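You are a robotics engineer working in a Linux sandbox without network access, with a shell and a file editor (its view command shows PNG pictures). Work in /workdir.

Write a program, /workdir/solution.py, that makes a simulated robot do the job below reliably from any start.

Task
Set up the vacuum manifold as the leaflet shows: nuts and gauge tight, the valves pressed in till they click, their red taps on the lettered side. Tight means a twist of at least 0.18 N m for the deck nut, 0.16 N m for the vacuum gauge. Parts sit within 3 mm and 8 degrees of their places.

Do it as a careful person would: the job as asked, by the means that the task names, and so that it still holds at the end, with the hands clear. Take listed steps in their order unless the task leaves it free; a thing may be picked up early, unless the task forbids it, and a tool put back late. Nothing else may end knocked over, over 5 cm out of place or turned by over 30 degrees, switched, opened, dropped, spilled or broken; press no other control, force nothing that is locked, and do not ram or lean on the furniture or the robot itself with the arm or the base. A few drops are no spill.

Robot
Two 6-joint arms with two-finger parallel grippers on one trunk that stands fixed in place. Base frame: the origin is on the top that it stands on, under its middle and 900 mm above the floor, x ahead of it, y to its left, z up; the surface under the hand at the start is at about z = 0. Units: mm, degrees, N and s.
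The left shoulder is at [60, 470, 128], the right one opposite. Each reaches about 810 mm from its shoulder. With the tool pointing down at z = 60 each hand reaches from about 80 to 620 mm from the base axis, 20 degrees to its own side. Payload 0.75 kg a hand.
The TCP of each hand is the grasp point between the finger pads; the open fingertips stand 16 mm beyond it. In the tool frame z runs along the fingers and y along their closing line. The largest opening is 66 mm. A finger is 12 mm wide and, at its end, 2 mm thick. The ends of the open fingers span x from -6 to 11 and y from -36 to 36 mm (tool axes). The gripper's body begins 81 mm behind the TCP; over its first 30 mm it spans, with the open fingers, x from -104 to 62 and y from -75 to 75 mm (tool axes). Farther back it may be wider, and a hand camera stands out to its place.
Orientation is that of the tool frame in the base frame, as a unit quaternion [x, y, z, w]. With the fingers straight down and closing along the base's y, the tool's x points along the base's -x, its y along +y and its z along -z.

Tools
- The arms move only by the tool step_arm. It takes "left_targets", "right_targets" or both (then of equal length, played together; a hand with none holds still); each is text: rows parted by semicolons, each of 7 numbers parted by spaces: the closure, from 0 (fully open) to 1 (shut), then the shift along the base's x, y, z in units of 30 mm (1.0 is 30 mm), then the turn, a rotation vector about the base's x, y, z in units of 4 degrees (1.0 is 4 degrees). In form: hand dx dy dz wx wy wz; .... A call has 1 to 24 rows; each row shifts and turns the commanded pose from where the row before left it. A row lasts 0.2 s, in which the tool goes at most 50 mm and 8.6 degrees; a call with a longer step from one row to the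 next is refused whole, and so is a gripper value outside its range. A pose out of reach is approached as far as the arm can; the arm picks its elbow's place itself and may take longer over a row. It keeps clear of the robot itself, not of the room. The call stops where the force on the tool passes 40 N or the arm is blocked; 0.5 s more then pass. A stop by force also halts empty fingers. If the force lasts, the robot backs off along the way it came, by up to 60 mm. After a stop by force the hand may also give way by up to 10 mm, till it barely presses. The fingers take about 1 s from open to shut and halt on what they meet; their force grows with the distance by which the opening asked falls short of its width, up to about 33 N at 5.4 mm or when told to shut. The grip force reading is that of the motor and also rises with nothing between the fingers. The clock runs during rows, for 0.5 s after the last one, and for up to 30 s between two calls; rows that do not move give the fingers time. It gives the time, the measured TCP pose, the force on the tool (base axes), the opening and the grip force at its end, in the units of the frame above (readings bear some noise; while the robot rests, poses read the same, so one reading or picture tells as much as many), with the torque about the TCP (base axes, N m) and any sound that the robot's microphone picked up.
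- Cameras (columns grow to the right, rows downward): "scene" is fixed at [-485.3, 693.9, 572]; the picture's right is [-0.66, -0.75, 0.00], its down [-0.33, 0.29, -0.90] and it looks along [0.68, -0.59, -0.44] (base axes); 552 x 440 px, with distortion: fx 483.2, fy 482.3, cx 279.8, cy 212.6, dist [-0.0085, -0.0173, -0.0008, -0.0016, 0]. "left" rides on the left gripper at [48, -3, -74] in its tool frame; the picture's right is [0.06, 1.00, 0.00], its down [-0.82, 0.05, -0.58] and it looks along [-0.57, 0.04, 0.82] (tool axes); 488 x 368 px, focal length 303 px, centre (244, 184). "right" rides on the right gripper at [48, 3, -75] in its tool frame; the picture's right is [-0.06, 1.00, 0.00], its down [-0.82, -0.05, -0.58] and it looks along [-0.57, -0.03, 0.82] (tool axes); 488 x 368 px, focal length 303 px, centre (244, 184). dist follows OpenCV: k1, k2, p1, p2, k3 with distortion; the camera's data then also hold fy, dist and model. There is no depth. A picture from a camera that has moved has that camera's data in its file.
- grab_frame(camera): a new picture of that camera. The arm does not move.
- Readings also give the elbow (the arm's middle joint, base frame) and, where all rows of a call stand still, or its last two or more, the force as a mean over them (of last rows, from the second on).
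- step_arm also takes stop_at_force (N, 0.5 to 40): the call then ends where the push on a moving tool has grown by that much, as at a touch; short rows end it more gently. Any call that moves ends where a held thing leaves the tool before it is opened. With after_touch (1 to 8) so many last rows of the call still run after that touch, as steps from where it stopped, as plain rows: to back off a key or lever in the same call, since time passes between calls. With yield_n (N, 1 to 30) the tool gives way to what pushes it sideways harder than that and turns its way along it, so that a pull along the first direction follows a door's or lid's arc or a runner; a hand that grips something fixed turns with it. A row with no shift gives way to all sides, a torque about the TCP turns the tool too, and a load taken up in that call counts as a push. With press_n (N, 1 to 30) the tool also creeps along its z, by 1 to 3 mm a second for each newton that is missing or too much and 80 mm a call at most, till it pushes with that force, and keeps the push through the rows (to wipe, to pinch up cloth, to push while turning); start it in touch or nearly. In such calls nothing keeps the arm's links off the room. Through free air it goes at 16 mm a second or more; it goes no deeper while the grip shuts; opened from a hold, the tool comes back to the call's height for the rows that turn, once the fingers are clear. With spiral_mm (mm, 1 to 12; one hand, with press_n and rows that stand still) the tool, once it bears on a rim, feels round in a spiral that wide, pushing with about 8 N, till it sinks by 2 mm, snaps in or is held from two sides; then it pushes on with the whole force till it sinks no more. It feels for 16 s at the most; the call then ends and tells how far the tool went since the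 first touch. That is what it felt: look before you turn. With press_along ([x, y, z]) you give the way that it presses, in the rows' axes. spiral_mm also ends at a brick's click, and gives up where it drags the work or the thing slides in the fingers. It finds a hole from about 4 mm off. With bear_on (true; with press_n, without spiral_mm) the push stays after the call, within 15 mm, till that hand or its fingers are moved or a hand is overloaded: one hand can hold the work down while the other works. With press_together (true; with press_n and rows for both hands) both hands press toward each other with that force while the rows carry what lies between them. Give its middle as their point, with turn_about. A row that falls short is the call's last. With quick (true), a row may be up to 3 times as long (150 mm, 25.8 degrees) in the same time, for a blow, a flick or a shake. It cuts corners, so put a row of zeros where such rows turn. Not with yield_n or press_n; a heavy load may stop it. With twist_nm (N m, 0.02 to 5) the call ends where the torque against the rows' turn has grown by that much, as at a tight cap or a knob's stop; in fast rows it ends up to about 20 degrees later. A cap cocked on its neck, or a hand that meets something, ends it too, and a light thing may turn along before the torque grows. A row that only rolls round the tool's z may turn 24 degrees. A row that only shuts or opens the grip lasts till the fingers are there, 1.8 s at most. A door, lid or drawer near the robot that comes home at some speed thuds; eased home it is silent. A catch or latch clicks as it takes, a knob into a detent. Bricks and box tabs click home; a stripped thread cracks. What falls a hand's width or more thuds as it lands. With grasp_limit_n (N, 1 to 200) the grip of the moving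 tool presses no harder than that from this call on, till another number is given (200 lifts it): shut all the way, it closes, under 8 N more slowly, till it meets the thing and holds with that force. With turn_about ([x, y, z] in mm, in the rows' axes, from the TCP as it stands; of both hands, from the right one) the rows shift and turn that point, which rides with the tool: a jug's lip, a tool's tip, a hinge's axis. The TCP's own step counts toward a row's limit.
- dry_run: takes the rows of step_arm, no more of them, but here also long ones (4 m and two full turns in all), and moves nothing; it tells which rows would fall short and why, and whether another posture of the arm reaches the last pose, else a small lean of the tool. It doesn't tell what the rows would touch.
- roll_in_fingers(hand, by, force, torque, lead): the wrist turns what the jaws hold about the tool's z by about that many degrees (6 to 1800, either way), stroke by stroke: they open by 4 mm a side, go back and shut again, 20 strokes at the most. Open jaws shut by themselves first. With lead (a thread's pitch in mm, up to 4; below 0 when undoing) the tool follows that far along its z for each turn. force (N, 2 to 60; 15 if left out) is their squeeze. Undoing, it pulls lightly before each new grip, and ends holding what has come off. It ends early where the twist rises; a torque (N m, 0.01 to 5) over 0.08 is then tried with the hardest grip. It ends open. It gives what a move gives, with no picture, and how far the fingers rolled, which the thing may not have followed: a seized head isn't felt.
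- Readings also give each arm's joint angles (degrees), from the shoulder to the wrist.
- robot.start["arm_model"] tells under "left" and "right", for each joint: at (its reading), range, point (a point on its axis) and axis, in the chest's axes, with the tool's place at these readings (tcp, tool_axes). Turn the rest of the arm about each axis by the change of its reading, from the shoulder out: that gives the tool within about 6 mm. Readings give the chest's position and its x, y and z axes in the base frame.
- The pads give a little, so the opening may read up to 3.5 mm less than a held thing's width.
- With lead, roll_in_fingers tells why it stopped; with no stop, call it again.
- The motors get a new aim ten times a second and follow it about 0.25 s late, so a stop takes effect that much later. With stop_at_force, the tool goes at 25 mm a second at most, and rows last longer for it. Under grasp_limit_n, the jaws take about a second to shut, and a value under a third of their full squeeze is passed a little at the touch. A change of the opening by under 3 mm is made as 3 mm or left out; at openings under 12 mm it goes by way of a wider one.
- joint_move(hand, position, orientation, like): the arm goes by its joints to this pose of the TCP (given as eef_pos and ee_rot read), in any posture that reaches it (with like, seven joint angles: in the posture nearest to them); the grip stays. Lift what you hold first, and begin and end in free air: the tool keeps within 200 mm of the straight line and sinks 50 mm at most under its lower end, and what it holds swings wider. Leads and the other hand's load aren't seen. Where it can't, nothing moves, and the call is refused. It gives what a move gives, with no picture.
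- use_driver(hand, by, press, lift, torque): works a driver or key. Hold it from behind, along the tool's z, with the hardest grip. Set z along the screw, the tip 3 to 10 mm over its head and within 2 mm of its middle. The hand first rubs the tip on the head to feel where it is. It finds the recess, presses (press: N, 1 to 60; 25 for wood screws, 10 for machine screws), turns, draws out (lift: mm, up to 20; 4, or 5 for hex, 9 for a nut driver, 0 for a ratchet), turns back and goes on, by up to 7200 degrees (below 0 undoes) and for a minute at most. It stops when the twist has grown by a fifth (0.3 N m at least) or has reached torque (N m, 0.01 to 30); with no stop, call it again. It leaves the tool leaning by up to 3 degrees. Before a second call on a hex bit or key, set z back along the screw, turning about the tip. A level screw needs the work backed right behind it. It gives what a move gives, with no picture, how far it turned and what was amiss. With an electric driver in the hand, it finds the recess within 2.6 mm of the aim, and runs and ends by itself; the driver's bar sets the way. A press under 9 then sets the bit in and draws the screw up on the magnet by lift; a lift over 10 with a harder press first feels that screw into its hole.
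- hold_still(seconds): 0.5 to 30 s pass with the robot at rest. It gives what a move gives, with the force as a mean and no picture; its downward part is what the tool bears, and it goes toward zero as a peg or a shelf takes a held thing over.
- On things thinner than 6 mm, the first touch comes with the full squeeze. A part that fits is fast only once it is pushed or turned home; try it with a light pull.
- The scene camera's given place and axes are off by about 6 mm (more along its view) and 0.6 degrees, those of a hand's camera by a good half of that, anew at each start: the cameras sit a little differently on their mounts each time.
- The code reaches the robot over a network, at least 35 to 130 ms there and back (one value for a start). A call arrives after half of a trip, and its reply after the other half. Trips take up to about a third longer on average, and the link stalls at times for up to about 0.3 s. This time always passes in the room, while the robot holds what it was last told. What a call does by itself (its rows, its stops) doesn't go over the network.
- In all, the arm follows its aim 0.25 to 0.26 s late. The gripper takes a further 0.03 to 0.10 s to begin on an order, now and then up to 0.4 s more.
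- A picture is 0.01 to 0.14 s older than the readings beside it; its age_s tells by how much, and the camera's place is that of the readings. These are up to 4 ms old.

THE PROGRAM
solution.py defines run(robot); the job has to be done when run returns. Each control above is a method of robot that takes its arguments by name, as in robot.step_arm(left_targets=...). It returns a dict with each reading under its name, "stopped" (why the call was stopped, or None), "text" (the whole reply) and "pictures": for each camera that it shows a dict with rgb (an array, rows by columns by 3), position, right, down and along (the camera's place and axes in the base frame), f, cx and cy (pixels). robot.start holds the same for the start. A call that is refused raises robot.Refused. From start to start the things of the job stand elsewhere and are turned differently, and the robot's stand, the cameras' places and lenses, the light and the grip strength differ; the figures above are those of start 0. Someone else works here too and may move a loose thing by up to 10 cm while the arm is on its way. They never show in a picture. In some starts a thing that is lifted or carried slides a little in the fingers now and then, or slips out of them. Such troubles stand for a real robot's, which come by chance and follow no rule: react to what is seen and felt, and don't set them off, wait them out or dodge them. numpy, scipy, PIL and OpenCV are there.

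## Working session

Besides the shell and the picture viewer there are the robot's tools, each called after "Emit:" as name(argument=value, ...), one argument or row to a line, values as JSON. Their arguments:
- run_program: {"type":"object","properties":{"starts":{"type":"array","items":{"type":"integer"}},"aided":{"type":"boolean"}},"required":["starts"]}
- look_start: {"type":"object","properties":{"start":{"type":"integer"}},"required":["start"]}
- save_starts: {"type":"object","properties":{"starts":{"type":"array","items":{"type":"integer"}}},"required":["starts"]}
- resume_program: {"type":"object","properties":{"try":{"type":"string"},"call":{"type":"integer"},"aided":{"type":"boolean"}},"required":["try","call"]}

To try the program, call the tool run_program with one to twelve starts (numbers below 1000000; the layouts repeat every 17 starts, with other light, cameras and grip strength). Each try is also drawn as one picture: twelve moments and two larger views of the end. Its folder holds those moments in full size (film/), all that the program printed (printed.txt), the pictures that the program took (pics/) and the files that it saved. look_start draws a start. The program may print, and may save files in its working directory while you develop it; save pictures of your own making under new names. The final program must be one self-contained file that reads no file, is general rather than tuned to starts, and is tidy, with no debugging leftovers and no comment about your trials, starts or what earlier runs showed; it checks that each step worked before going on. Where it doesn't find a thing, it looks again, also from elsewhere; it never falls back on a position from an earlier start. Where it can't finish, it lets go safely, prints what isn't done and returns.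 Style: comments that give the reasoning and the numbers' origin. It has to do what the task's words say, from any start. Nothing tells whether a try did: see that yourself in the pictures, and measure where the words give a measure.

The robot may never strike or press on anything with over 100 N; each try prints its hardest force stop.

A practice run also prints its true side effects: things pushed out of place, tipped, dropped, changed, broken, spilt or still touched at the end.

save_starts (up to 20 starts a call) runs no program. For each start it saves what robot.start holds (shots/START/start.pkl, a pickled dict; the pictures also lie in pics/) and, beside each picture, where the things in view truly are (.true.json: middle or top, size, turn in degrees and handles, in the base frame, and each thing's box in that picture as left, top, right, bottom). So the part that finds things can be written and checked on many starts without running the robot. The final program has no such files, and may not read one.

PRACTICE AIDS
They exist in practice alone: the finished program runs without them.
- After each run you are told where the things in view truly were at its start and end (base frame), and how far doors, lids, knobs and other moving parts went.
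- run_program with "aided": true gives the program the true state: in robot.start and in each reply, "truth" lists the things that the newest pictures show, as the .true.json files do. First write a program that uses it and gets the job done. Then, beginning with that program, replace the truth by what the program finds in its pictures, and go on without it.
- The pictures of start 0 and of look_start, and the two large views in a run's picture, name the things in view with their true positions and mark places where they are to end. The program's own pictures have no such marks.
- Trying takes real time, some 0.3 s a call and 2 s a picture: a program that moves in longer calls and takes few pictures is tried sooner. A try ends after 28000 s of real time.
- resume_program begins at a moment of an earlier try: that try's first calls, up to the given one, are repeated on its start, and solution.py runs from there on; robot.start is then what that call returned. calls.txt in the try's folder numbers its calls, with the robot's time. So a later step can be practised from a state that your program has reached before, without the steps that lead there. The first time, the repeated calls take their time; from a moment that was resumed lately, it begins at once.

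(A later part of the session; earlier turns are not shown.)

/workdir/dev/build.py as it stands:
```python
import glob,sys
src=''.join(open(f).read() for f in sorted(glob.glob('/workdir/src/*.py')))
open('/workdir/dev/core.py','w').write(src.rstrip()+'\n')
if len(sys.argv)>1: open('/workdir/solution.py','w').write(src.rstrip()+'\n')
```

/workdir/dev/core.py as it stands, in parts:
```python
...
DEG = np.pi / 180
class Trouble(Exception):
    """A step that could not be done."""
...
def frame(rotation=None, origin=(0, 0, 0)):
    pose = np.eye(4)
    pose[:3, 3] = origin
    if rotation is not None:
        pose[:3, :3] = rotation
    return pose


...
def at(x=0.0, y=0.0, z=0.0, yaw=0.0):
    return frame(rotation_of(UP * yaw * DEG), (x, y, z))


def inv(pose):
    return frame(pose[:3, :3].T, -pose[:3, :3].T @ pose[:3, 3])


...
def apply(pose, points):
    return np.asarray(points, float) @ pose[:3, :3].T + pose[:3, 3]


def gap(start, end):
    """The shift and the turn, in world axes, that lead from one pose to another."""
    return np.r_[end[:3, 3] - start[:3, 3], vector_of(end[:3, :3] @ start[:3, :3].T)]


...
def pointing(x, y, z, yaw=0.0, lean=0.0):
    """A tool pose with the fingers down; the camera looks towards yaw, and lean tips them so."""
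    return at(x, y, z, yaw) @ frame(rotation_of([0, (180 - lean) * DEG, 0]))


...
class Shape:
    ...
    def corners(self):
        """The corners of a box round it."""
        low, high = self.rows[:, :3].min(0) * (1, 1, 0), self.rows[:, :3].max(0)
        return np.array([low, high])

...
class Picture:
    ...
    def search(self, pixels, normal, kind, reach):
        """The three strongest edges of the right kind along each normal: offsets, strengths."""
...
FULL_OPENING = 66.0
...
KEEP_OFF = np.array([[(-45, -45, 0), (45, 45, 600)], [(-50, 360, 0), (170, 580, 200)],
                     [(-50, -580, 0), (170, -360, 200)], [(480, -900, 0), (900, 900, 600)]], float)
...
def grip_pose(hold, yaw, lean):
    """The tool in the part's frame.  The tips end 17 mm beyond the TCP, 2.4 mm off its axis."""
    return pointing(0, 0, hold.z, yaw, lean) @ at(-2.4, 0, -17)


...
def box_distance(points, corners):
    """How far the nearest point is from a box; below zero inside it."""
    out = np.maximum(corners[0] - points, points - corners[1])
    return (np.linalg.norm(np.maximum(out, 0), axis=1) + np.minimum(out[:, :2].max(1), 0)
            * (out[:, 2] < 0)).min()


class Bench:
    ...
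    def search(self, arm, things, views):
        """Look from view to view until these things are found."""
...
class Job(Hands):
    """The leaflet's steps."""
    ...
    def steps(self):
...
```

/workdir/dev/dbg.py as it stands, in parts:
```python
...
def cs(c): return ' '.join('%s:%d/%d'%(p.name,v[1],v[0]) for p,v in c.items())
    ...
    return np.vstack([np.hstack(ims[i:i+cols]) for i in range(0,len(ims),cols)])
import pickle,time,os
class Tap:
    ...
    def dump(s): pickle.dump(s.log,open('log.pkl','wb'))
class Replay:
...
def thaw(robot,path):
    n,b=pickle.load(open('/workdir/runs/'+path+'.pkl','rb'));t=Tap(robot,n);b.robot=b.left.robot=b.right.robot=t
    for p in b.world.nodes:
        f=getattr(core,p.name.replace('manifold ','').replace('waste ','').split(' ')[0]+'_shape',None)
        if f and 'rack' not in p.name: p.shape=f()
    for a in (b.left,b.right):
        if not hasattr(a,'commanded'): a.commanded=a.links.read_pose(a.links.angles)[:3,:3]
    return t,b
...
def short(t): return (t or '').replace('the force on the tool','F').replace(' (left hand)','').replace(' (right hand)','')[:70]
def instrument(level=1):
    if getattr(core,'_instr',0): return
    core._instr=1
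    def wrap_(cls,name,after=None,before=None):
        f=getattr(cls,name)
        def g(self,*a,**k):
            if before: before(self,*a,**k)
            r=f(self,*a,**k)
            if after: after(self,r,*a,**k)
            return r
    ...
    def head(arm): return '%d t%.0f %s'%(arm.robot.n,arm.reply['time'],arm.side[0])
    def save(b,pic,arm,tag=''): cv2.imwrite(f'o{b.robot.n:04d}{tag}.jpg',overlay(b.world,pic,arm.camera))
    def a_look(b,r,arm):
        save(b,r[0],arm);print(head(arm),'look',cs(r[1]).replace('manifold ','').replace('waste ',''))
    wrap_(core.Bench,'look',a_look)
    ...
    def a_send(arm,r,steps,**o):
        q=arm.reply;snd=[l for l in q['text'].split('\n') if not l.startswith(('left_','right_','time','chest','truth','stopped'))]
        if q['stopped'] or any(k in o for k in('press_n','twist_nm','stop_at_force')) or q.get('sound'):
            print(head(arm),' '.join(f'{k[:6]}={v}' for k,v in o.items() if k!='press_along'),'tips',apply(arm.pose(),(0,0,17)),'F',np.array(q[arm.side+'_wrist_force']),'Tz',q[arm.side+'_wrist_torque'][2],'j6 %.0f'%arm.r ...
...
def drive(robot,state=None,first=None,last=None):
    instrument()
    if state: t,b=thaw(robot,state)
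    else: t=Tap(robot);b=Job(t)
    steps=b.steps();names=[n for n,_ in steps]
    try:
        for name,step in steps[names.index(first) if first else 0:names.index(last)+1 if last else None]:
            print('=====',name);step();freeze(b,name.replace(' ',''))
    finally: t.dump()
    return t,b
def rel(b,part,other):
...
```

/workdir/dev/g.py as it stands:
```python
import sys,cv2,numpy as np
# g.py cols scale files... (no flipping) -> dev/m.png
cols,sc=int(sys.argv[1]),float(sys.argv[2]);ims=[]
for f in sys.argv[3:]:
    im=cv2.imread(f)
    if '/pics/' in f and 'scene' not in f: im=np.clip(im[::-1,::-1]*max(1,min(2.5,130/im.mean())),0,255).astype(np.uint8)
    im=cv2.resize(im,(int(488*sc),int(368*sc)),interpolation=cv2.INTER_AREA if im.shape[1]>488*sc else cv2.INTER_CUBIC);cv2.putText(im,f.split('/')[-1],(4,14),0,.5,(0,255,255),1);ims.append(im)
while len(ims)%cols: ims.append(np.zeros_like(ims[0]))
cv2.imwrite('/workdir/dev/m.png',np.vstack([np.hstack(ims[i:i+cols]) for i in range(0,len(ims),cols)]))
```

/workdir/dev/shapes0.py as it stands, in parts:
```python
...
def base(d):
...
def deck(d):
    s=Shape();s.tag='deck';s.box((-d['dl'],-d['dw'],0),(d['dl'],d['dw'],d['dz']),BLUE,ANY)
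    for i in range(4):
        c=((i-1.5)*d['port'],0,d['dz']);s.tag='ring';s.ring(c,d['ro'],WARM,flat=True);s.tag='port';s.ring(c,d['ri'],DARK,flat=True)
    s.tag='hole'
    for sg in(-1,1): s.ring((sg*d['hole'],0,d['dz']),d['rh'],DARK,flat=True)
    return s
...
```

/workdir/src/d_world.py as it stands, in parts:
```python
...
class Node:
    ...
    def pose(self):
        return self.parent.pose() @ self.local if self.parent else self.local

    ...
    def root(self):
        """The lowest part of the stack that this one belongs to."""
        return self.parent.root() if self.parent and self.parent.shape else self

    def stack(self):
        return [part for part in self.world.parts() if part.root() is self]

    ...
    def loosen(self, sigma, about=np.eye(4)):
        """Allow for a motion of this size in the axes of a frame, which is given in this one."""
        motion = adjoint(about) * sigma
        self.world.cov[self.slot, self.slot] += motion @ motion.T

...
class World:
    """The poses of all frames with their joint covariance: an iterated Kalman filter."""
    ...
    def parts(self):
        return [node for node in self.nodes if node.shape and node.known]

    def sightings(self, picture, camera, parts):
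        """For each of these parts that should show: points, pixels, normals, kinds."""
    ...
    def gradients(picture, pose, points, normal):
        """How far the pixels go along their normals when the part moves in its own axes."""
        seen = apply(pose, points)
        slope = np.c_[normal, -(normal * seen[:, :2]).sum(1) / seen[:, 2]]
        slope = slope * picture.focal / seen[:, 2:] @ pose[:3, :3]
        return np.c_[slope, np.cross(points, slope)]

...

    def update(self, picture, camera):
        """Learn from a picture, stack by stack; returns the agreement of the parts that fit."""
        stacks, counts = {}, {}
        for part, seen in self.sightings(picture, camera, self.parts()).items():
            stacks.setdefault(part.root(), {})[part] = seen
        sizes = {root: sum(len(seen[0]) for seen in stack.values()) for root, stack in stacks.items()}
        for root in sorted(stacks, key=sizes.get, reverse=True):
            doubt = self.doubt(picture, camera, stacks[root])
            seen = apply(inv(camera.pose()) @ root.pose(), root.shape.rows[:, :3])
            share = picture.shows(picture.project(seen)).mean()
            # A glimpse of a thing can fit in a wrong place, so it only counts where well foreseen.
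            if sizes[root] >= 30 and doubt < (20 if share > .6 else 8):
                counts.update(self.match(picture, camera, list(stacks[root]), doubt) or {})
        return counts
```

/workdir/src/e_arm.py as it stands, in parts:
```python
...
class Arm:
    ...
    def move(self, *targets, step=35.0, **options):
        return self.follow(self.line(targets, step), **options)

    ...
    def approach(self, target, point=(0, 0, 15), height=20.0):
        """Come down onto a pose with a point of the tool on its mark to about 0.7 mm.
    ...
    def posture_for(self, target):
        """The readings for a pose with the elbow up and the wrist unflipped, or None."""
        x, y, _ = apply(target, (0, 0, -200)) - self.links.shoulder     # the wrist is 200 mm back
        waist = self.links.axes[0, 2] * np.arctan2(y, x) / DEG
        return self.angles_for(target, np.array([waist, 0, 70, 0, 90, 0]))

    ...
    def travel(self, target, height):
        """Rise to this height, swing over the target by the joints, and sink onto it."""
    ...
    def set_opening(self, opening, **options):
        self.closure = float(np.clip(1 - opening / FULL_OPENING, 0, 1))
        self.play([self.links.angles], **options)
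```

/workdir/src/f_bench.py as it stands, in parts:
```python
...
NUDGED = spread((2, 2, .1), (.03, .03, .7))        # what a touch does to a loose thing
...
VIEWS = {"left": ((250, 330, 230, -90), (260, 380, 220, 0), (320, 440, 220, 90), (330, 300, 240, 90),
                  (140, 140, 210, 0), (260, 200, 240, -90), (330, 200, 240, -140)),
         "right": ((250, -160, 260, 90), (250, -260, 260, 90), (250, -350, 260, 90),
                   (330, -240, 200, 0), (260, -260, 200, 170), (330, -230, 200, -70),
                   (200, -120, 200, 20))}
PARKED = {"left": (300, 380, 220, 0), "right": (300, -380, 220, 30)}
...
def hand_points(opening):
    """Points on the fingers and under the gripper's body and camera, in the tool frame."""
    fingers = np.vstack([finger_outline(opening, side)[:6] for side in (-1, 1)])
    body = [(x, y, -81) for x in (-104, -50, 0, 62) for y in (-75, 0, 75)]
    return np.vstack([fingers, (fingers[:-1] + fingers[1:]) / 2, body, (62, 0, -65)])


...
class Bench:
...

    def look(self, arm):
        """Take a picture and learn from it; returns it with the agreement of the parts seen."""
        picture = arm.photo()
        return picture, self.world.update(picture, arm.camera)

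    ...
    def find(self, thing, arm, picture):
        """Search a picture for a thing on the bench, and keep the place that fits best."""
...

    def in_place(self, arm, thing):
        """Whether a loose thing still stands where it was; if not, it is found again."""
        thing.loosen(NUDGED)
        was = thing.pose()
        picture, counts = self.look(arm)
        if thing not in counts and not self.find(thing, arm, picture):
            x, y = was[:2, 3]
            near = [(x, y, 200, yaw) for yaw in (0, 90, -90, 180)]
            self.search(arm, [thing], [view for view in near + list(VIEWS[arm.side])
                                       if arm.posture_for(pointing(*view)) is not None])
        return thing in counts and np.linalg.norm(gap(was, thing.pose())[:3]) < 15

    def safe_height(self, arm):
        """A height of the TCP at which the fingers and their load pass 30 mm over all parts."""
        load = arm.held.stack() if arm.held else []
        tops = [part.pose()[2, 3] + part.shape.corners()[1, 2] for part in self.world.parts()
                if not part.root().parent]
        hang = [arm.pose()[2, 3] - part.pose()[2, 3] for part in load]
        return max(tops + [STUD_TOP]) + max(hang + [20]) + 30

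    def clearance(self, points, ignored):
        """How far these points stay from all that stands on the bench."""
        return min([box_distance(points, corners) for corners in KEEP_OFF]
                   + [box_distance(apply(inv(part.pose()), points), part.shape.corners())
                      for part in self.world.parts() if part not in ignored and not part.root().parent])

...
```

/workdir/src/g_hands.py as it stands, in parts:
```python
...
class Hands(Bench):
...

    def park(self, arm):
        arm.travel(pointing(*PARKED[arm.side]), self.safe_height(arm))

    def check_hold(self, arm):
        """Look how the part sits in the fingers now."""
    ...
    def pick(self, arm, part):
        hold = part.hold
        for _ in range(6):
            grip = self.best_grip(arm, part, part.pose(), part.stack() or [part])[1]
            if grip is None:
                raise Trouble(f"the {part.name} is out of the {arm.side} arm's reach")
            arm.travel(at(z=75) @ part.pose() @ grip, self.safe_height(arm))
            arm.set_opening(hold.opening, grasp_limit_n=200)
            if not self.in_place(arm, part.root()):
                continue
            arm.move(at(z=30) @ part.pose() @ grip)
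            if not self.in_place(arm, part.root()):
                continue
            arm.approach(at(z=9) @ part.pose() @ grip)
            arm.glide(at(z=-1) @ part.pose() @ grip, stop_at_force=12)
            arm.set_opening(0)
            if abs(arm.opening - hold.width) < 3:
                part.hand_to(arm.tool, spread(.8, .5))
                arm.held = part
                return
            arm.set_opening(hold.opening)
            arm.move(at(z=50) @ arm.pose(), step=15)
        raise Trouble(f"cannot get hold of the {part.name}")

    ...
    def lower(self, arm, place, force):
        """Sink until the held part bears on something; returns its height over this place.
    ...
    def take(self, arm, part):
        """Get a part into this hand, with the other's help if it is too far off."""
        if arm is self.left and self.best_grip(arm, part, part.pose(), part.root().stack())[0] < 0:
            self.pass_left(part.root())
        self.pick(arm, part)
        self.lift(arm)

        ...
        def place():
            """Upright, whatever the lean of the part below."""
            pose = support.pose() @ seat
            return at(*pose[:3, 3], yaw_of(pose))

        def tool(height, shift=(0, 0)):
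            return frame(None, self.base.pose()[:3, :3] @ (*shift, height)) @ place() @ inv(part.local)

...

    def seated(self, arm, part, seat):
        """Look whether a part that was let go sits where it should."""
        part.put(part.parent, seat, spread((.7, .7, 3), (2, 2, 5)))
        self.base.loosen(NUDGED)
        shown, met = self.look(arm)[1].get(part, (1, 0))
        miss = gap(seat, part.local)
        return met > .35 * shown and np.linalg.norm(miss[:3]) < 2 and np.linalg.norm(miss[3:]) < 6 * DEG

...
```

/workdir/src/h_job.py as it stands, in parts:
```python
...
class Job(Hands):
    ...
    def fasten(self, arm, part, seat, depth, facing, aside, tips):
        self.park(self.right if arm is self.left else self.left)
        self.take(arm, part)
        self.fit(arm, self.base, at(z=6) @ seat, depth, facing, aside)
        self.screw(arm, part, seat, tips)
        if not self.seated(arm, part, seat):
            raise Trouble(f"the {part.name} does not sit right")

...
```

View /workdir/dev/m.png

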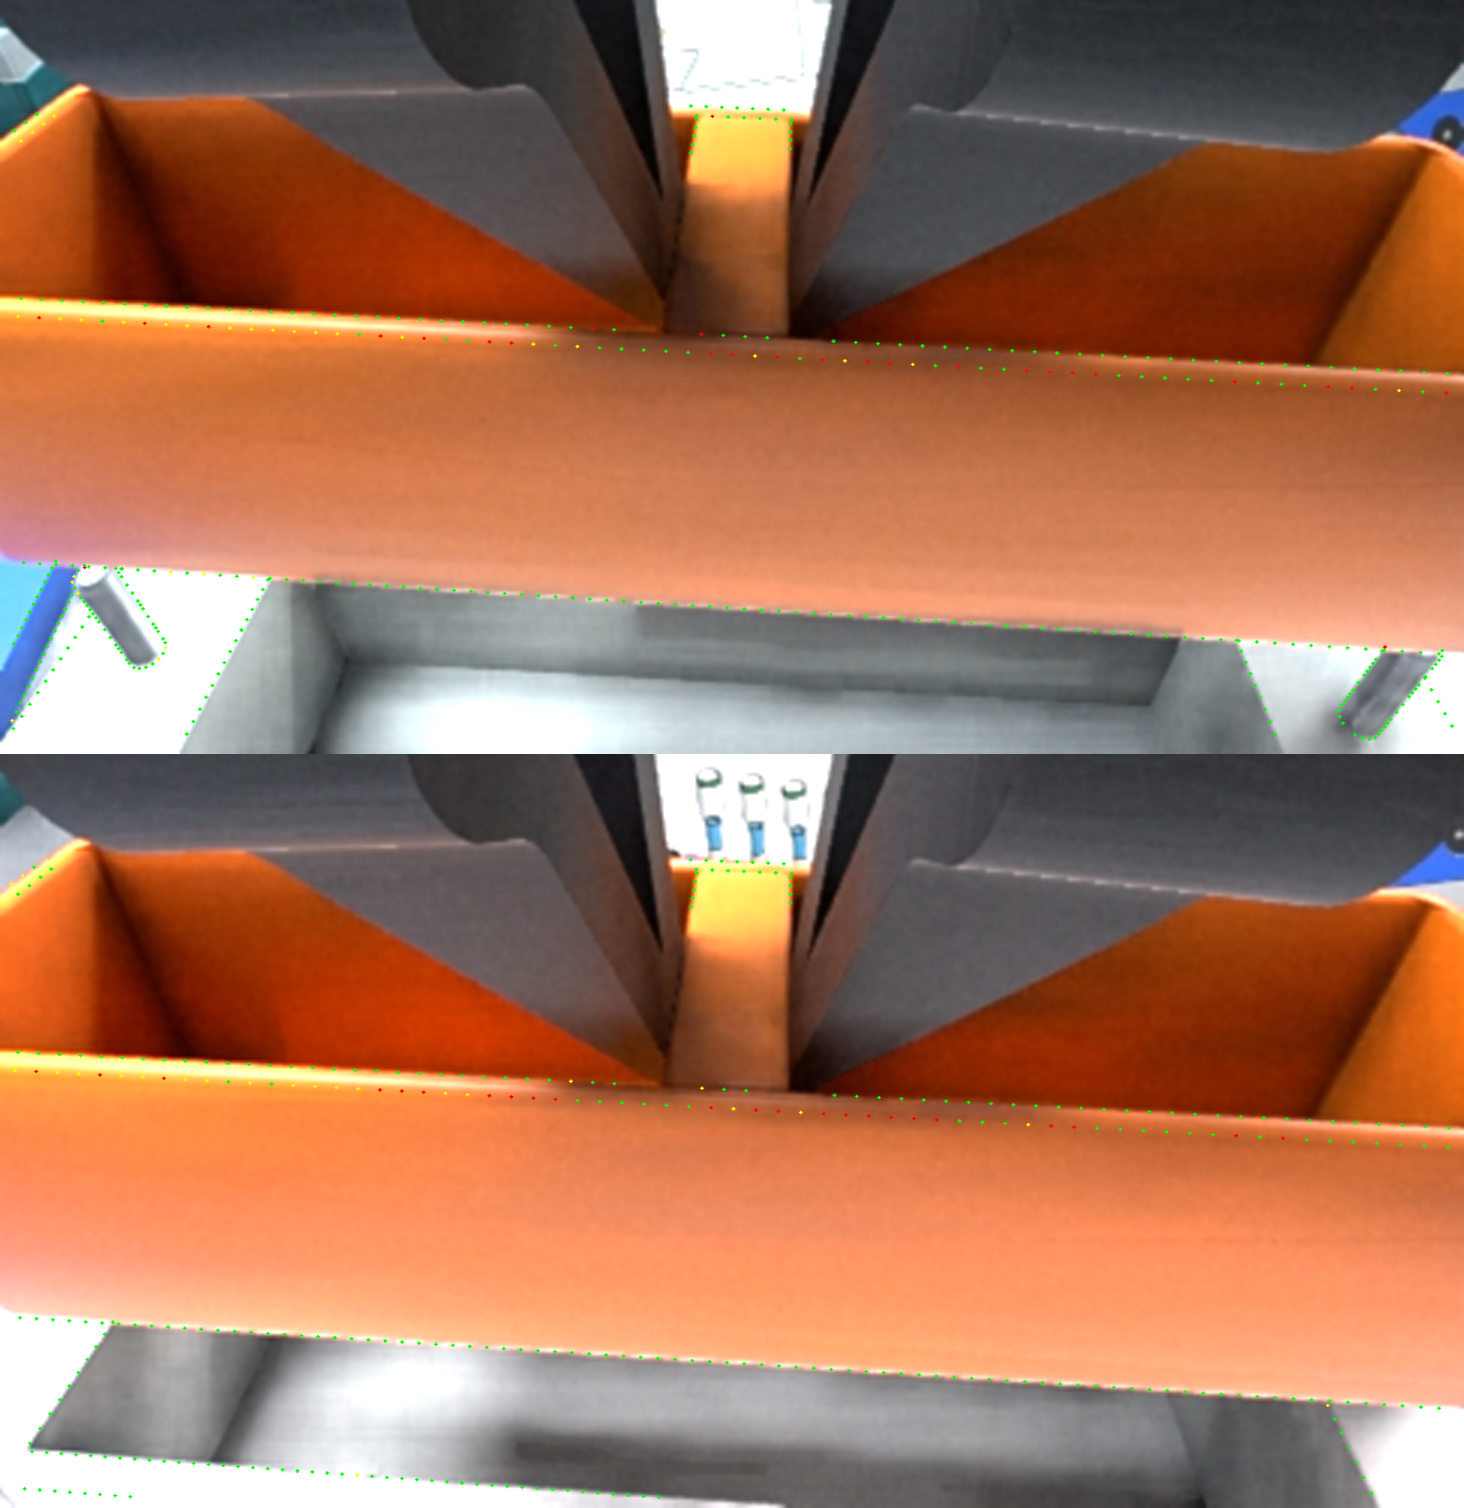

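```bash
cd /tmp/w; cat > r.py <<'E'
import sys; sys.path.insert(0,'/workdir/dev')
from dbg import *
up=World.update
def report(b,pic,cam,n):
    p=b.trough
    if not p.known: return
    s=b.world.sightings(pic,cam,[p]).get(p)
    if s is None: return
    P,uv,nn,k=s;off,stg=pic.search(uv,nn,k,6);pose=inv(cam.pose())@p.pose();eye=inv(pose)[:3,3]
    if abs(eye[1])<30: return
    G=World.gradients(pic,pose,P,nn);sg=np.sign(eye[1]);out=[]
    for nm,y,z in(('bot',22.1,2),('nearout',22.1,42.8),('nearin',19.7,42.8),('farin',-19.7,42.8),('farout',-22.1,42.8)):
        m=(abs(P[:,1]*sg-y)<.05)&(abs(P[:,2]-z)<.1)&(abs(P[:,0])<80)
        if m.sum()>8:
            o=off[m][np.arange(m.sum()),np.abs(off[m]).argmin(1)];ok=abs(o)<4
            g=np.hypot(G[m,1],G[m,2])*np.sign(G[m,1]*sg)
            out.append('%s %.2f(%d)'%(nm,np.median((o/g)[ok]) if ok.any() else 9,ok.sum()))
    print(n,'ang %.0f d %.0f'%(np.degrees(np.arctan2(abs(eye[1])-22,eye[2])),np.linalg.norm(eye)),' '.join(out))
def u(self,pic,cam):
    c=up(self,pic,cam);report(b,pic,cam,rp.n);return c
World.update=u
rp=Replay('/workdir/runs/024_start0/log.pkl');b=Job(rp)
try:
    for n,s in b.steps(): s()
except Exception as e: print(e)
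E
python r.py; cd /workdir; python - <<'E'
import cv2,numpy as np
a=cv2.imread('runs/024_start0/pics/034_left.png')[::-1,::-1];b=cv2.imread('runs/024_start0/pics/004_right.png')[::-1,::-1];c=cv2.imread('runs/024_start0/pics/029_left.png')[::-1,::-1]
z=lambda im,x,y,w,h:cv2.resize(np.clip(im[y:y+h,x:x+w]*1.5,0,255).astype(np.uint8),(640,400),interpolation=cv2.INTER_CUBIC)
cv2.imwrite('dev/m.png',np.vstack([np.hstack([z(a,0,200,256,160),z(a,232,208,256,160)]),np.hstack([z(b,0,0,488,368),z(c,0,0,488,368)])]))
E
```

```text
4 ang 26 d 400 bot -0.22(52) nearout 0.34(58) nearin -0.09(57) farin -0.22(51) farout 0.43(52)
6 ang 36 d 454 bot -0.17(47) nearout 0.77(52) nearin -0.16(49) farin -0.18(47) farout 0.33(49)
9 ang 53 d 571 bot 9.00(0) nearout -0.37(30) nearin -0.29(28) farin -0.34(27) farout 2.45(5)
17 ang 19 d 192 nearout 0.36(3) nearin -0.36(2) farin -0.60(28) farout 9.00(0)
19 ang 52 d 574 bot -0.41(40) nearout -0.92(42) nearin 0.43(40) farin 0.38(37) farout 0.47(37)
27 ang 42 d 410 bot -0.19(34) nearout 0.50(13) nearin 0.27(15)
29 ang 42 d 471 bot -0.48(44) nearout -1.06(48) nearin 0.41(46) farin -0.09(46) farout 0.56(45)
32 ang 20 d 190 nearout -0.26(45) nearin -0.01(79) farin -0.19(78) farout 0.13(80)
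34 ang 24 d 158 bot 0.04(47) nearout -0.24(60) nearin -0.00(79) farin -0.97(61) farout -0.01(57)
46 ang 30 d 129 bot -0.01(80) nearout -0.52(58) nearin 0.01(61)
48 ang 30 d 129 bot -0.00(80) nearout -0.52(59) nearin 0.00(60)
59 ang 19 d 202 nearout -0.07(19) nearin 0.14(37) farin -1.09(2) farout 9.00(0)
the waste trough does not sit right[ WARN:0@0.009] global loadsave.cpp:275 findDecoder imread_('runs/024_start0/pics/034_left.png'): can't open/read file: check file path/integrity
Traceback (most recent call last):
  File "<stdin>", line 2, in <module>
TypeError: 'NoneType' object is not subscriptable
```

View /workdir/dev/m.png

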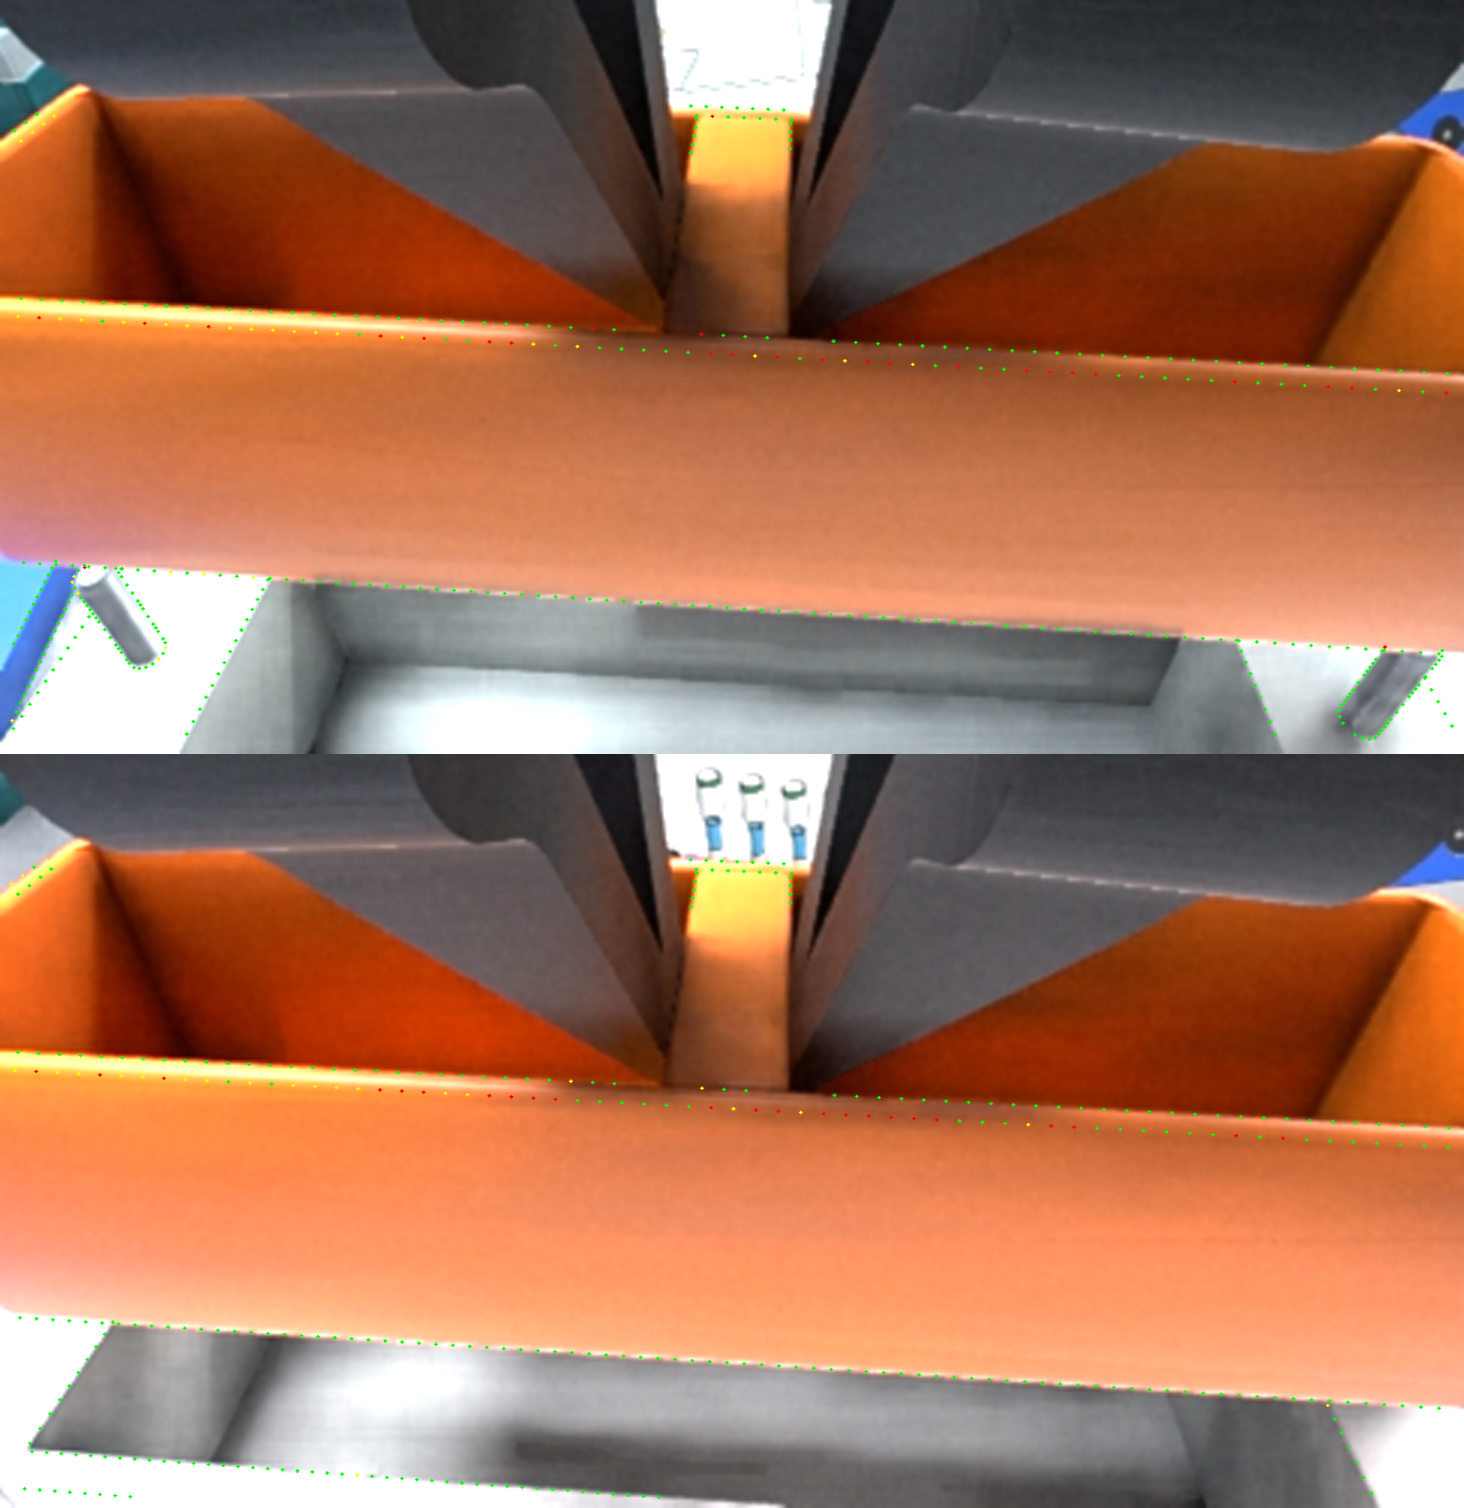

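```bash
cd /workdir; python - <<'E'
p='src/g_hands.py';s=open(p).read()
s=s.replace('''            arm.travel(at(z=75) @ part.pose() @ grip, self.safe_height(arm))''','''            arm.travel(part.pose() @ grip @ at(15, 0, -80), self.safe_height(arm))''')
s=s.replace('''            arm.move(at(z=30) @ part.pose() @ grip)''','''            arm.move(at(z=20) @ part.pose() @ grip @ at(z=-12))''')
old=s[s.index("        for _ in range(6):\n            arm.travel(tool(depth + 45"):s.index("    def seated")]
new='''        bias, sighted = np.zeros(3), False
        for attempt in range(12):
            if not sighted:
                arm.travel(tool(depth + 45, aside), self.safe_height(arm))
                self.check_hold(arm)
                if not self.in_place(arm, self.base):
                    continue
            arm.move(tool(depth + 20))
            sighted = self.base in self.world.update(self.check_hold(arm), arm.camera) or not sighted
            # The fits leave about a millimetre.  Each approach misses by chance, so take a good one.
            for _ in range(4):
                arm.approach(frame(None, bias) @ tool(depth + 1.5), part.local[:3, 3])
                if np.linalg.norm((gap(place(), part.pose())[:3] - bias)[:2]) < .75:
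                    break
            height = self.lower(arm, frame(None, bias) @ place(), 6)
            if height < depth - 3:
                return seat
            bias = gap(part.pose(), place())[:3] * (1, 1, 0)
            bias *= .5 / np.linalg.norm(bias)
            arm.move(at(z=12) @ arm.pose(), step=6)
            self.base.loosen(NUDGED / 3)
        raise Trouble(f"the {part.name} does not go into its place")

'''
s=s.replace(old,new)
open(p,'w').write(s)
p='src/f_bench.py';s=open(p).read()
old=s[s.index("            x, y = was[:2, 3]"):s.index("        return thing in counts and")]
new='''            self.search(arm, [thing], self.views_of(arm, was[:3, 3]) + list(VIEWS[arm.side]))
'''
s=s.replace(old,new)
s=s.replace('''    def in_place(self''','''    def views_of(self, arm, place):
        """Views from several sides that have this place on the bench in their middle."""
        outward = place - arm.links.shoulder
        yaws = np.arctan2(outward[1], outward[0]) / DEG + np.array([0, 70, -70, 140, -140])
        views = [(*apply(at(*place[:2], 0, yaw), (-110, 0, 180)), yaw) for yaw in yaws]
        return [view for view in views if arm.posture_for(pointing(*view)) is not None
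                and self.clearance(apply(pointing(*view), hand_points(FULL_OPENING)), []) > 15]

    def in_place(self''')
open(p,'w').write(s)
p='dev/dbg.py';s=open(p).read()
s=s.replace("snd=[l for l in q['text'].split('\\n') if not l.startswith(('left_','right_','time','chest','truth','stopped'))]","snd=[l for l in q['text'].split('\\n') if not l.startswith(('left_','right_','time','chest','truth','stopped','left joints','right joints'))]")
s=s.replace("[:70]\ndef instrument",".split(';')[0].replace('stopped in row','row').replace('changed by as much as was asked','')[:60]\ndef instrument")
s=s.replace("print(head(arm),'look',cs(r[1]).replace('manifold ','').replace('waste ',''))","print(head(arm),'look',cs(r[1]).replace('manifold ','').replace('waste ','').replace('funnel ','f').replace('valve ','v').replace('column ','c').replace('nut ','n'))")
s=s.replace("    finally: t.dump()\n    return t,b","    except Trouble as e: print('TROUBLE',e)\n    finally: t.dump();print('\\n'*0+'-'*1500)\n    return t,b")
s=s.replace("print('\\n'*0+'-'*1500)","sys.stdout.flush()").replace("import pickle,time,os","import pickle,time,os,sys")
open(p,'w').write(s)
E
python dev/build.py; cat > solution.py <<'E'
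import sys; sys.path.insert(0,'/workdir/dev')
from dbg import *
def run(robot):
    sys.stdout=open('log.txt','w',buffering=1)
    drive(robot,'024_start0/survey','trough')
E
```

```text
(no output)
```

Emit:
resume_program(
  try="024_start0",
  call=13,
)

```text
start 0: the program ran to its end; ended at 136 s after 48 calls; force stops 0; side effects: vm tray is still touched; picture: runs/025_start0/film.png
truly, at the start (base frame, mm): manifold base middle [272.0, 159.0, 42.0], turned -104.0 degrees; waste trough middle [259.0, -90.0, 22.0], turned 28.0 degrees; manifold deck middle [290.0, 379.0, 6.0], turned -1.0 degrees; spin column middle [211.0, 528.0, 26.0], turned -97.0 degrees; column funnel middle [152.0, -205.0, 34.0], turned -92.0 degrees; spin column middle [255.0, 522.0, 26.0], turned -97.0 degrees; column funnel middle [197.0, -206.0, 34.0], turned -92.0 degrees; spin column middle [300.0, 517.0, 26.0], turned -97.0 degrees; column funnel middle [242.0, -207.0, 34.0], turned -92.0 degrees; spin column middle [345.0, 512.0, 26.0], turned -97.0 degrees; column funnel middle [287.0, -209.0, 34.0], turned -92.0 degrees; deck nut middle [96.0, -242.0, 8.0], turned -82.0 degrees; deck nut middle [226.0, -322.0, 8.0], turned -101.0 degrees; vacuum gauge middle [342.0, -308.0, 18.0], turned -58.0 degrees; luer valve middle [202.0, 483.0, 29.0], turned -97.0 degrees; luer valve middle [247.0, 478.0, 29.0], turned -97.0 degrees
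truly, at the end (base frame, mm): manifold base middle [272.0, 159.0, 42.0], turned -104.0 degrees; waste trough middle [331.0, 204.0, 212.0], turned -50.0 degrees; manifold deck middle [290.0, 379.0, 6.0], turned -1.0 degrees; spin column middle [211.0, 528.0, 26.0], turned -97.0 degrees; column funnel middle [152.0, -205.0, 34.0], turned -92.0 degrees; spin column middle [255.0, 522.0, 26.0], turned -97.0 degrees; column funnel middle [197.0, -206.0, 34.0], turned -92.0 degrees; spin column middle [300.0, 517.0, 26.0], turned -97.0 degrees; column funnel middle [242.0, -207.0, 34.0], turned -92.0 degrees; spin column middle [345.0, 512.0, 26.0], turned -97.0 degrees; column funnel middle [287.0, -209.0, 34.0], turned -92.0 degrees; deck nut middle [96.0, -242.0, 8.0], turned -82.0 degrees; deck nut middle [226.0, -322.0, 8.0], turned -101.0 degrees; vacuum gauge middle [342.0, -308.0, 18.0], turned -58.0 degrees; luer valve middle [202.0, 483.0, 29.0], turned -97.0 degrees; luer valve middle [247.0, 478.0, 29.0], turned -97.0 degrees
```

```bash
cd /workdir; cut -c1-170 runs/025_start0/log.txt; python dev/g.py 2 1.0 $(ls runs/025_start0/o*.jpg | sed -n 3,8p)
```

```text
===== trough
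17 t42 l look gauge:74/84
17 t42 l find waste trough (262.0 -93.1 0.0 yaw 28.4 tilt 0.0)
20 t45 l look trough:438/493 frack:119/119 f1:37/63 f4:67/92 gauge:73/83
22 t47 l look trough:412/485 frack:72/72 f4:66/92 gauge:80/92
27 t54 l approach miss [-0.28  0.61 -0.06 -0.23 -0.03 -0.03]
28 t56 l stop_a=12 tips [262.76 -92.97  29.55] F [-2.9 10.   1. ] Tz -0.04 j6 -11 w 36.0  
29 t57 l PICKED waste trough w 11.0 heading -62 lean 20
31 t59 l hold waste trough:209/235 in tool [11.86 -0.1  43.88] tilt 20.1 w 11.0
33 t63 l hold waste trough:184/236 in tool [11.83 -0.1  43.69] tilt 19.9 w 11.0
34 t63 l look trough:178/236
34 t63 l find manifold base NO
36 t67 l look trough:210/236 base:92/103 deck:76/77
36 t67 l find manifold base NO
38 t71 l look trough:140/236 base:53/58
38 t71 l find manifold base NO
41 t80 l look trough:215/235 base:135/206 deck:34/42
41 t80 l find manifold base NO
44 t90 l look base:204/242 trough:183/235 vrack:53/53 v2:38/47 v3:36/49 v4:22/30 deck:92/92
44 t90 l find manifold base NO
47 t102 l look trough:192/235 base:36/36
47 t102 l find manifold base NO
49 t108 l look trough:211/235 base:201/235 deck:169/169 frack:50/50
49 t108 l find manifold base NO
51 t113 l look trough:141/236 vrack:43/44 v1:14/15 v2:47/54 c1:53/53 c2:5/13 deck:76/76 base:58/75
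51 t113 l find manifold base NO
53 t119 l look trough:162/236 deck:68/68
53 t119 l find manifold base NO
55 t122 l look trough:171/236 base:127/138 vrack:15/15 c3:36/41 c4:6/9
55 t122 l find manifold base NO
57 t127 l look trough:123/235 base:27/37
57 t127 l find manifold base NO
59 t132 l look trough:226/236 base:141/165 frack:50/50 f3:43/54 f4:46/57 gauge:41/45 n2:26/31
59 t132 l find manifold base NO
61 t136 l look trough:208/236 base:127/134 deck:36/36
61 t136 l find manifold base NO
TROUBLE cannot find the manifold base
```

View /workdir/dev/m.png

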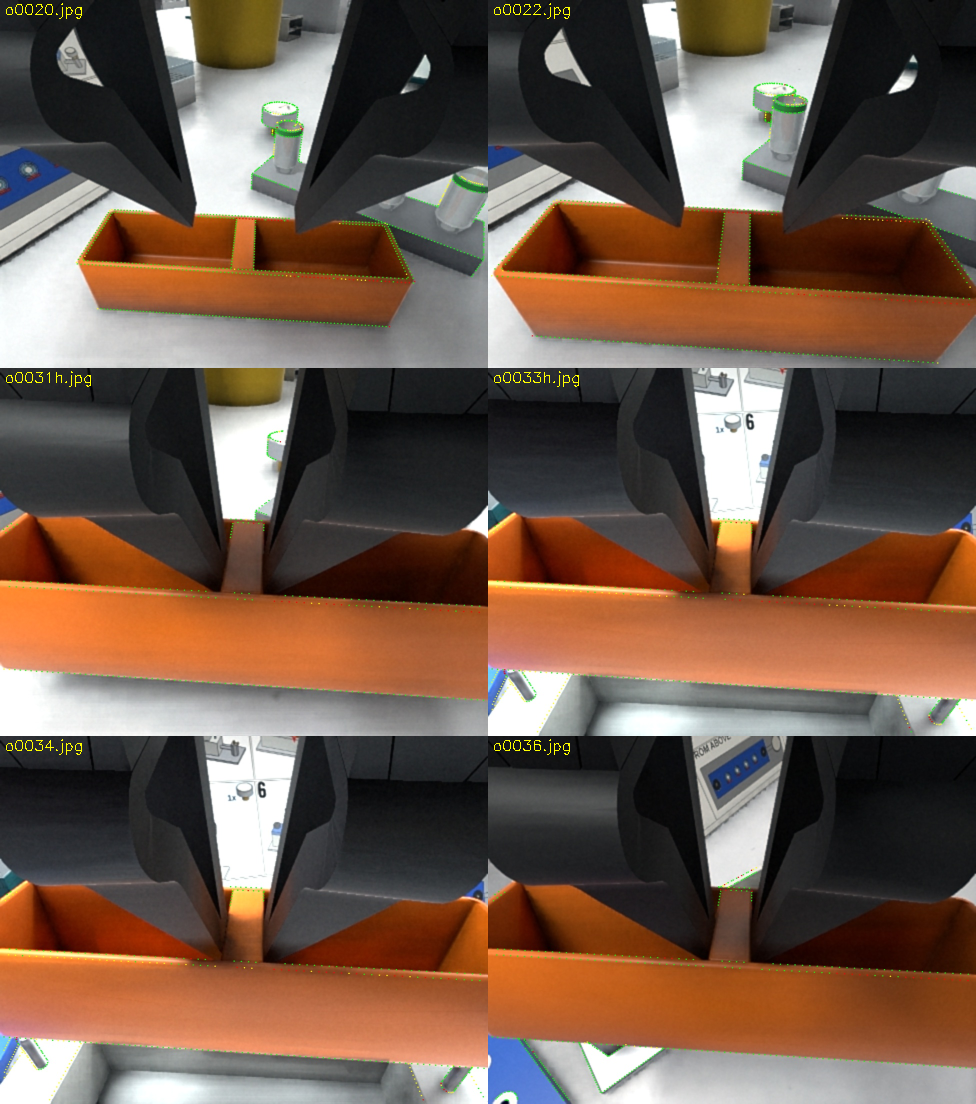

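```bash
cd /workdir; python - <<'E'
p='src/d_world.py';s=open(p).read()
s=s.replace('''    def update(self, picture, camera):''','''    def update(self, picture, camera, wanted=None):''')
s=s.replace('''            if sizes[root] >= 30 and doubt < (20 if share > .6 else 8):''','''            if sizes[root] >= 30 and doubt < (20 if share > .6 or root is wanted else 8):''')
open(p,'w').write(s)
p='src/f_bench.py';s=open(p).read()
s=s.replace('''    def look(self, arm):''','''    def other(self, arm):
        return self.right if arm is self.left else self.left

    def park(self, arm):
        if np.hypot(*(arm.pose()[:2, 3] - PARKED[arm.side][:2])) > 20:
            arm.travel(pointing(*PARKED[arm.side]), self.safe_height(arm))

    def look(self, arm, wanted=None):''').replace("return picture, self.world.update(picture, arm.camera)","return picture, self.world.update(picture, arm.camera, wanted)")
old=s[s.index("        picture, counts = self.look(arm)\n        if thing not in counts"):s.index("    def safe_height")]
new='''        picture, counts = self.look(arm, thing)
        if thing in counts:
            return np.linalg.norm(gap(was, thing.pose())[:3]) < 15
        if arm.held:                          # what it holds blocks this camera's view
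            self.park(arm)
            self.relocate(self.other(arm), thing)
            self.park(self.other(arm))
        elif not self.find(thing, arm, picture):
            self.relocate(arm, thing)
        return False

    def relocate(self, arm, thing):
        arm.set_opening(FULL_OPENING)
        self.search(arm, [thing], self.views_of(arm, thing.pose()[:3, 3]) + list(VIEWS[arm.side]))

'''
s=s.replace(old,new)
s=s.replace('''        views = [(*apply(at(*place[:2], 0, yaw), (-110, 0, 180)), yaw) for yaw in yaws]''','''        back = max(110, np.hypot(*outward[:2]) - 480)
        views = [(*apply(at(*place[:2], 0, yaw), (-back, 0, 190)), yaw) for yaw in yaws]''')
open(p,'w').write(s)
p='src/g_hands.py';s=open(p).read()
s=s.replace('''    def park(self, arm):
        arm.travel(pointing(*PARKED[arm.side]), self.safe_height(arm))

''','')
s=s.replace("self.world.update(self.check_hold(arm), arm.camera) or","self.world.update(self.check_hold(arm), arm.camera, self.base) or")
s=s.replace("self.look(arm)[1].get(part","self.look(arm, self.base)[1].get(part")
open(p,'w').write(s)
p='src/h_job.py';s=open(p).read()
s=s.replace("self.park(self.right if arm is self.left else self.left)","self.park(self.other(arm))")
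open(p,'w').write(s)
p='dev/dbg.py';s=open(p).read()
s=s.replace("def a_look(b,r,arm):","def a_look(b,r,arm,*a):")
open(p,'w').write(s)
E
python dev/build.py
```

```text
(no output)
```

Emit:
resume_program(
  try="024_start0",
  call=13,
)

```text
start 0: the program ran to its end; ended at 96 s after 43 calls; force stops 0; side effects: none; picture: runs/026_start0/film.png
truly, at the start (base frame, mm): manifold base middle [272.0, 159.0, 42.0], turned -104.0 degrees; waste trough middle [259.0, -90.0, 22.0], turned 28.0 degrees; manifold deck middle [290.0, 379.0, 6.0], turned -1.0 degrees; spin column middle [211.0, 528.0, 26.0], turned -97.0 degrees; column funnel middle [152.0, -205.0, 34.0], turned -92.0 degrees; spin column middle [255.0, 522.0, 26.0], turned -97.0 degrees; column funnel middle [197.0, -206.0, 34.0], turned -92.0 degrees; spin column middle [300.0, 517.0, 26.0], turned -97.0 degrees; column funnel middle [242.0, -207.0, 34.0], turned -92.0 degrees; spin column middle [345.0, 512.0, 26.0], turned -97.0 degrees; column funnel middle [287.0, -209.0, 34.0], turned -92.0 degrees; deck nut middle [96.0, -242.0, 8.0], turned -82.0 degrees; deck nut middle [226.0, -322.0, 8.0], turned -101.0 degrees; vacuum gauge middle [342.0, -308.0, 18.0], turned -58.0 degrees; luer valve middle [202.0, 483.0, 29.0], turned -97.0 degrees; luer valve middle [247.0, 478.0, 29.0], turned -97.0 degrees
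truly, at the end (base frame, mm): manifold base middle [272.0, 159.0, 42.0], turned -104.0 degrees; waste trough middle [277.0, 189.0, 36.0], turned 76.0 degrees; manifold deck middle [290.0, 379.0, 6.0], turned -1.0 degrees; spin column middle [211.0, 528.0, 26.0], turned -97.0 degrees; column funnel middle [152.0, -205.0, 34.0], turned -92.0 degrees; spin column middle [255.0, 522.0, 26.0], turned -97.0 degrees; column funnel middle [197.0, -206.0, 34.0], turned -92.0 degrees; spin column middle [300.0, 517.0, 26.0], turned -97.0 degrees; column funnel middle [242.0, -207.0, 34.0], turned -92.0 degrees; spin column middle [345.0, 512.0, 26.0], turned -97.0 degrees; column funnel middle [287.0, -209.0, 34.0], turned -92.0 degrees; deck nut middle [96.0, -242.0, 8.0], turned -82.0 degrees; deck nut middle [226.0, -322.0, 8.0], turned -101.0 degrees; vacuum gauge middle [342.0, -308.0, 18.0], turned -58.0 degrees; luer valve middle [202.0, 483.0, 29.0], turned -97.0 degrees; luer valve middle [247.0, 478.0, 29.0], turned -97.0 degrees
```

```bash
cd /workdir; cut -c1-170 runs/026_start0/log.txt | tail -n +8; python dev/g.py 2 1.0 $(ls runs/026_start0/o*.jpg | tail -2)
```

```text
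29 t58 l PICKED waste trough w 11.0 heading -62 lean 19
31 t60 l hold waste trough:196/228 in tool [ 7.71 -0.3  42.44] tilt 19.0 w 11.0
33 t64 l hold waste trough:176/225 in tool [ 7.78 -0.18 42.24] tilt 18.9 w 11.0
34 t64 l look trough:177/225 base:109/117 deck:32/35
36 t66 l hold waste trough:183/229 in tool [ 7.8  -0.11 42.13] tilt 18.8 w 11.0
41 t73 l approach miss [-0.29 -0.49  0.11 -0.18 -0.22 -0.31]
42 t74 l stop_a=6 tips [285.41 186.61  85.91] F [1. 1. 0.] Tz -0.05 j6 -56 w 11.0 row 4: F  
43 t76 l stop_a=6 tips [286.17 186.84  85.61] F [-0.3  1.7 -1.8] Tz -0.1 j6 -56 w 11.0 row 4: F  
43 t76 l lower -> height 45.4 miss [ 2.37 -1.7 ]
46 t78 l hold waste trough:185/226 in tool [ 7.47  0.02 42.04] tilt 18.2 w 11.0
51 t85 l approach miss [ 0.5  -0.18  0.64 -0.39 -0.36 -0.2 ]
52 t90 l stop_a=6 tips [283.9  188.36  40.  ] F [ 1.1 -0.6 -0.9] Tz -0.06 j6 -58 w 11.0 row 21: F  
52 t90 l lower -> height -0.0 miss [-0.15 -0.26]
55 t93 l look base:342/370 trough:344/432
55 t93 l SEATED waste trough [ 0.38 -1.55 -0.04 -1.41  0.08  0.03] base (277.7 159.1 -0.0 yaw -104.0 tilt 0.1)
== state trough call 55
===== deck
TROUBLE the deck is out of the right arm's reach
```

View /workdir/dev/m.png

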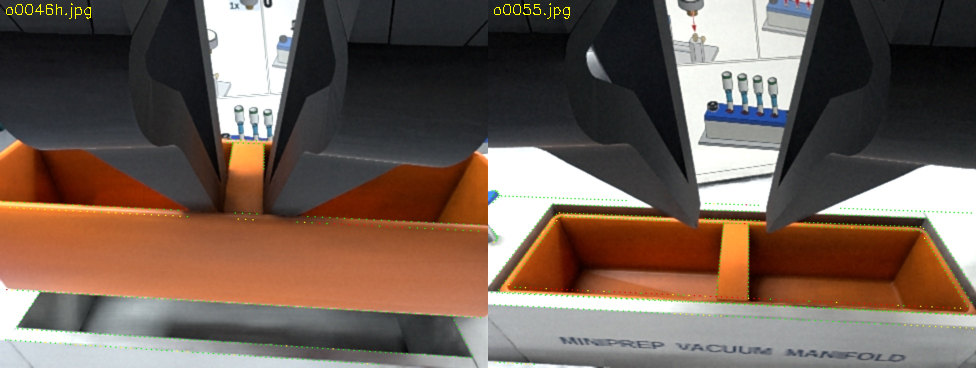

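```bash
cd /workdir; cut -c1-170 runs/026_start0/log.txt | head -7; python - <<'E'
p='src/g_hands.py';s=open(p).read()
s=s.replace("part.root().stack())[0] < 0:","part.root().stack())[1] is None:")
open(p,'w').write(s)
E
python dev/build.py; sed -i "s#drive(robot,.*#drive(robot,'026_start0/trough','deck')#" solution.py; python - <<'E'
import sys;sys.path.insert(0,'/workdir/dev')
from dbg import *
t,b=thaw(type('R',(),dict(start={},Refused=None))(),'026_start0/trough')
for yaw in (0,180):
    T=b.deck.pose()@grip_pose(b.deck.hold,yaw,0);P=apply(T,hand_points(66))
    print(yaw,[round(box_distance(P,c)) for c in KEEP_OFF],{p.name:round(box_distance(apply(inv(p.pose()),P),p.shape.corners())) for p in b.world.parts()},b.left.posture_for(T))
E
```

```text
===== trough
17 t42 l look gauge:73/87
17 t42 l find waste trough (262.0 -93.0 0.0 yaw 28.3 tilt 0.0)
20 t45 l look trough:434/493 frack:104/104 f1:48/70 f4:71/93 gauge:75/81
22 t47 l look trough:410/477 frack:72/73 f2:9/10 f4:66/91 gauge:80/88
27 t54 l approach miss [-0.73  0.8   0.27 -0.14 -0.06 -0.08]
28 t56 l stop_a=12 tips [262.34 -92.94  27.19] F [ 2.5 -7.6  1.8] Tz 0.0 j6 -11 w 36.0 row 5: F  
0 [322, 67, 668, 75] {'manifold base': -5, 'deck': 4, 'waste trough': 45, 'gauge': 593, 'valve rack': 30, 'funnel rack': 498, 'nut 1': 556, 'nut 2': 621, 'valve 1': 58, 'valve 2': 39, 'valve 3': 30, 'valve 4': 45, 'column 1': 86, 'column 2': 80, 'column 3': 77, 'column 4': 76, 'funnel 1': 506, 'funnel 2': 503, 'funnel 3': 503, 'funnel 4': 504} [ 21.91  -2.77 137.9   -2.69  46.96  19.59]
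180 [298, 20, 667, 122] {'manifold base': 1, 'deck': 4, 'waste trough': 49, 'gauge': 593, 'valve rack': 28, 'funnel rack': 498, 'nut 1': 549, 'nut 2': 621, 'valve 1': 55, 'valve 2': 52, 'valve 3': 29, 'valve 4': 32, 'column 1': 87, 'column 2': 83, 'column 3': 74, 'column 4': 76, 'funnel 1': 503, 'funnel 2': 503, 'funnel 3': 503, 'funnel 4': 504} [  22.05   -3.66  138.96   -2.51   46.7  -160.39]
```

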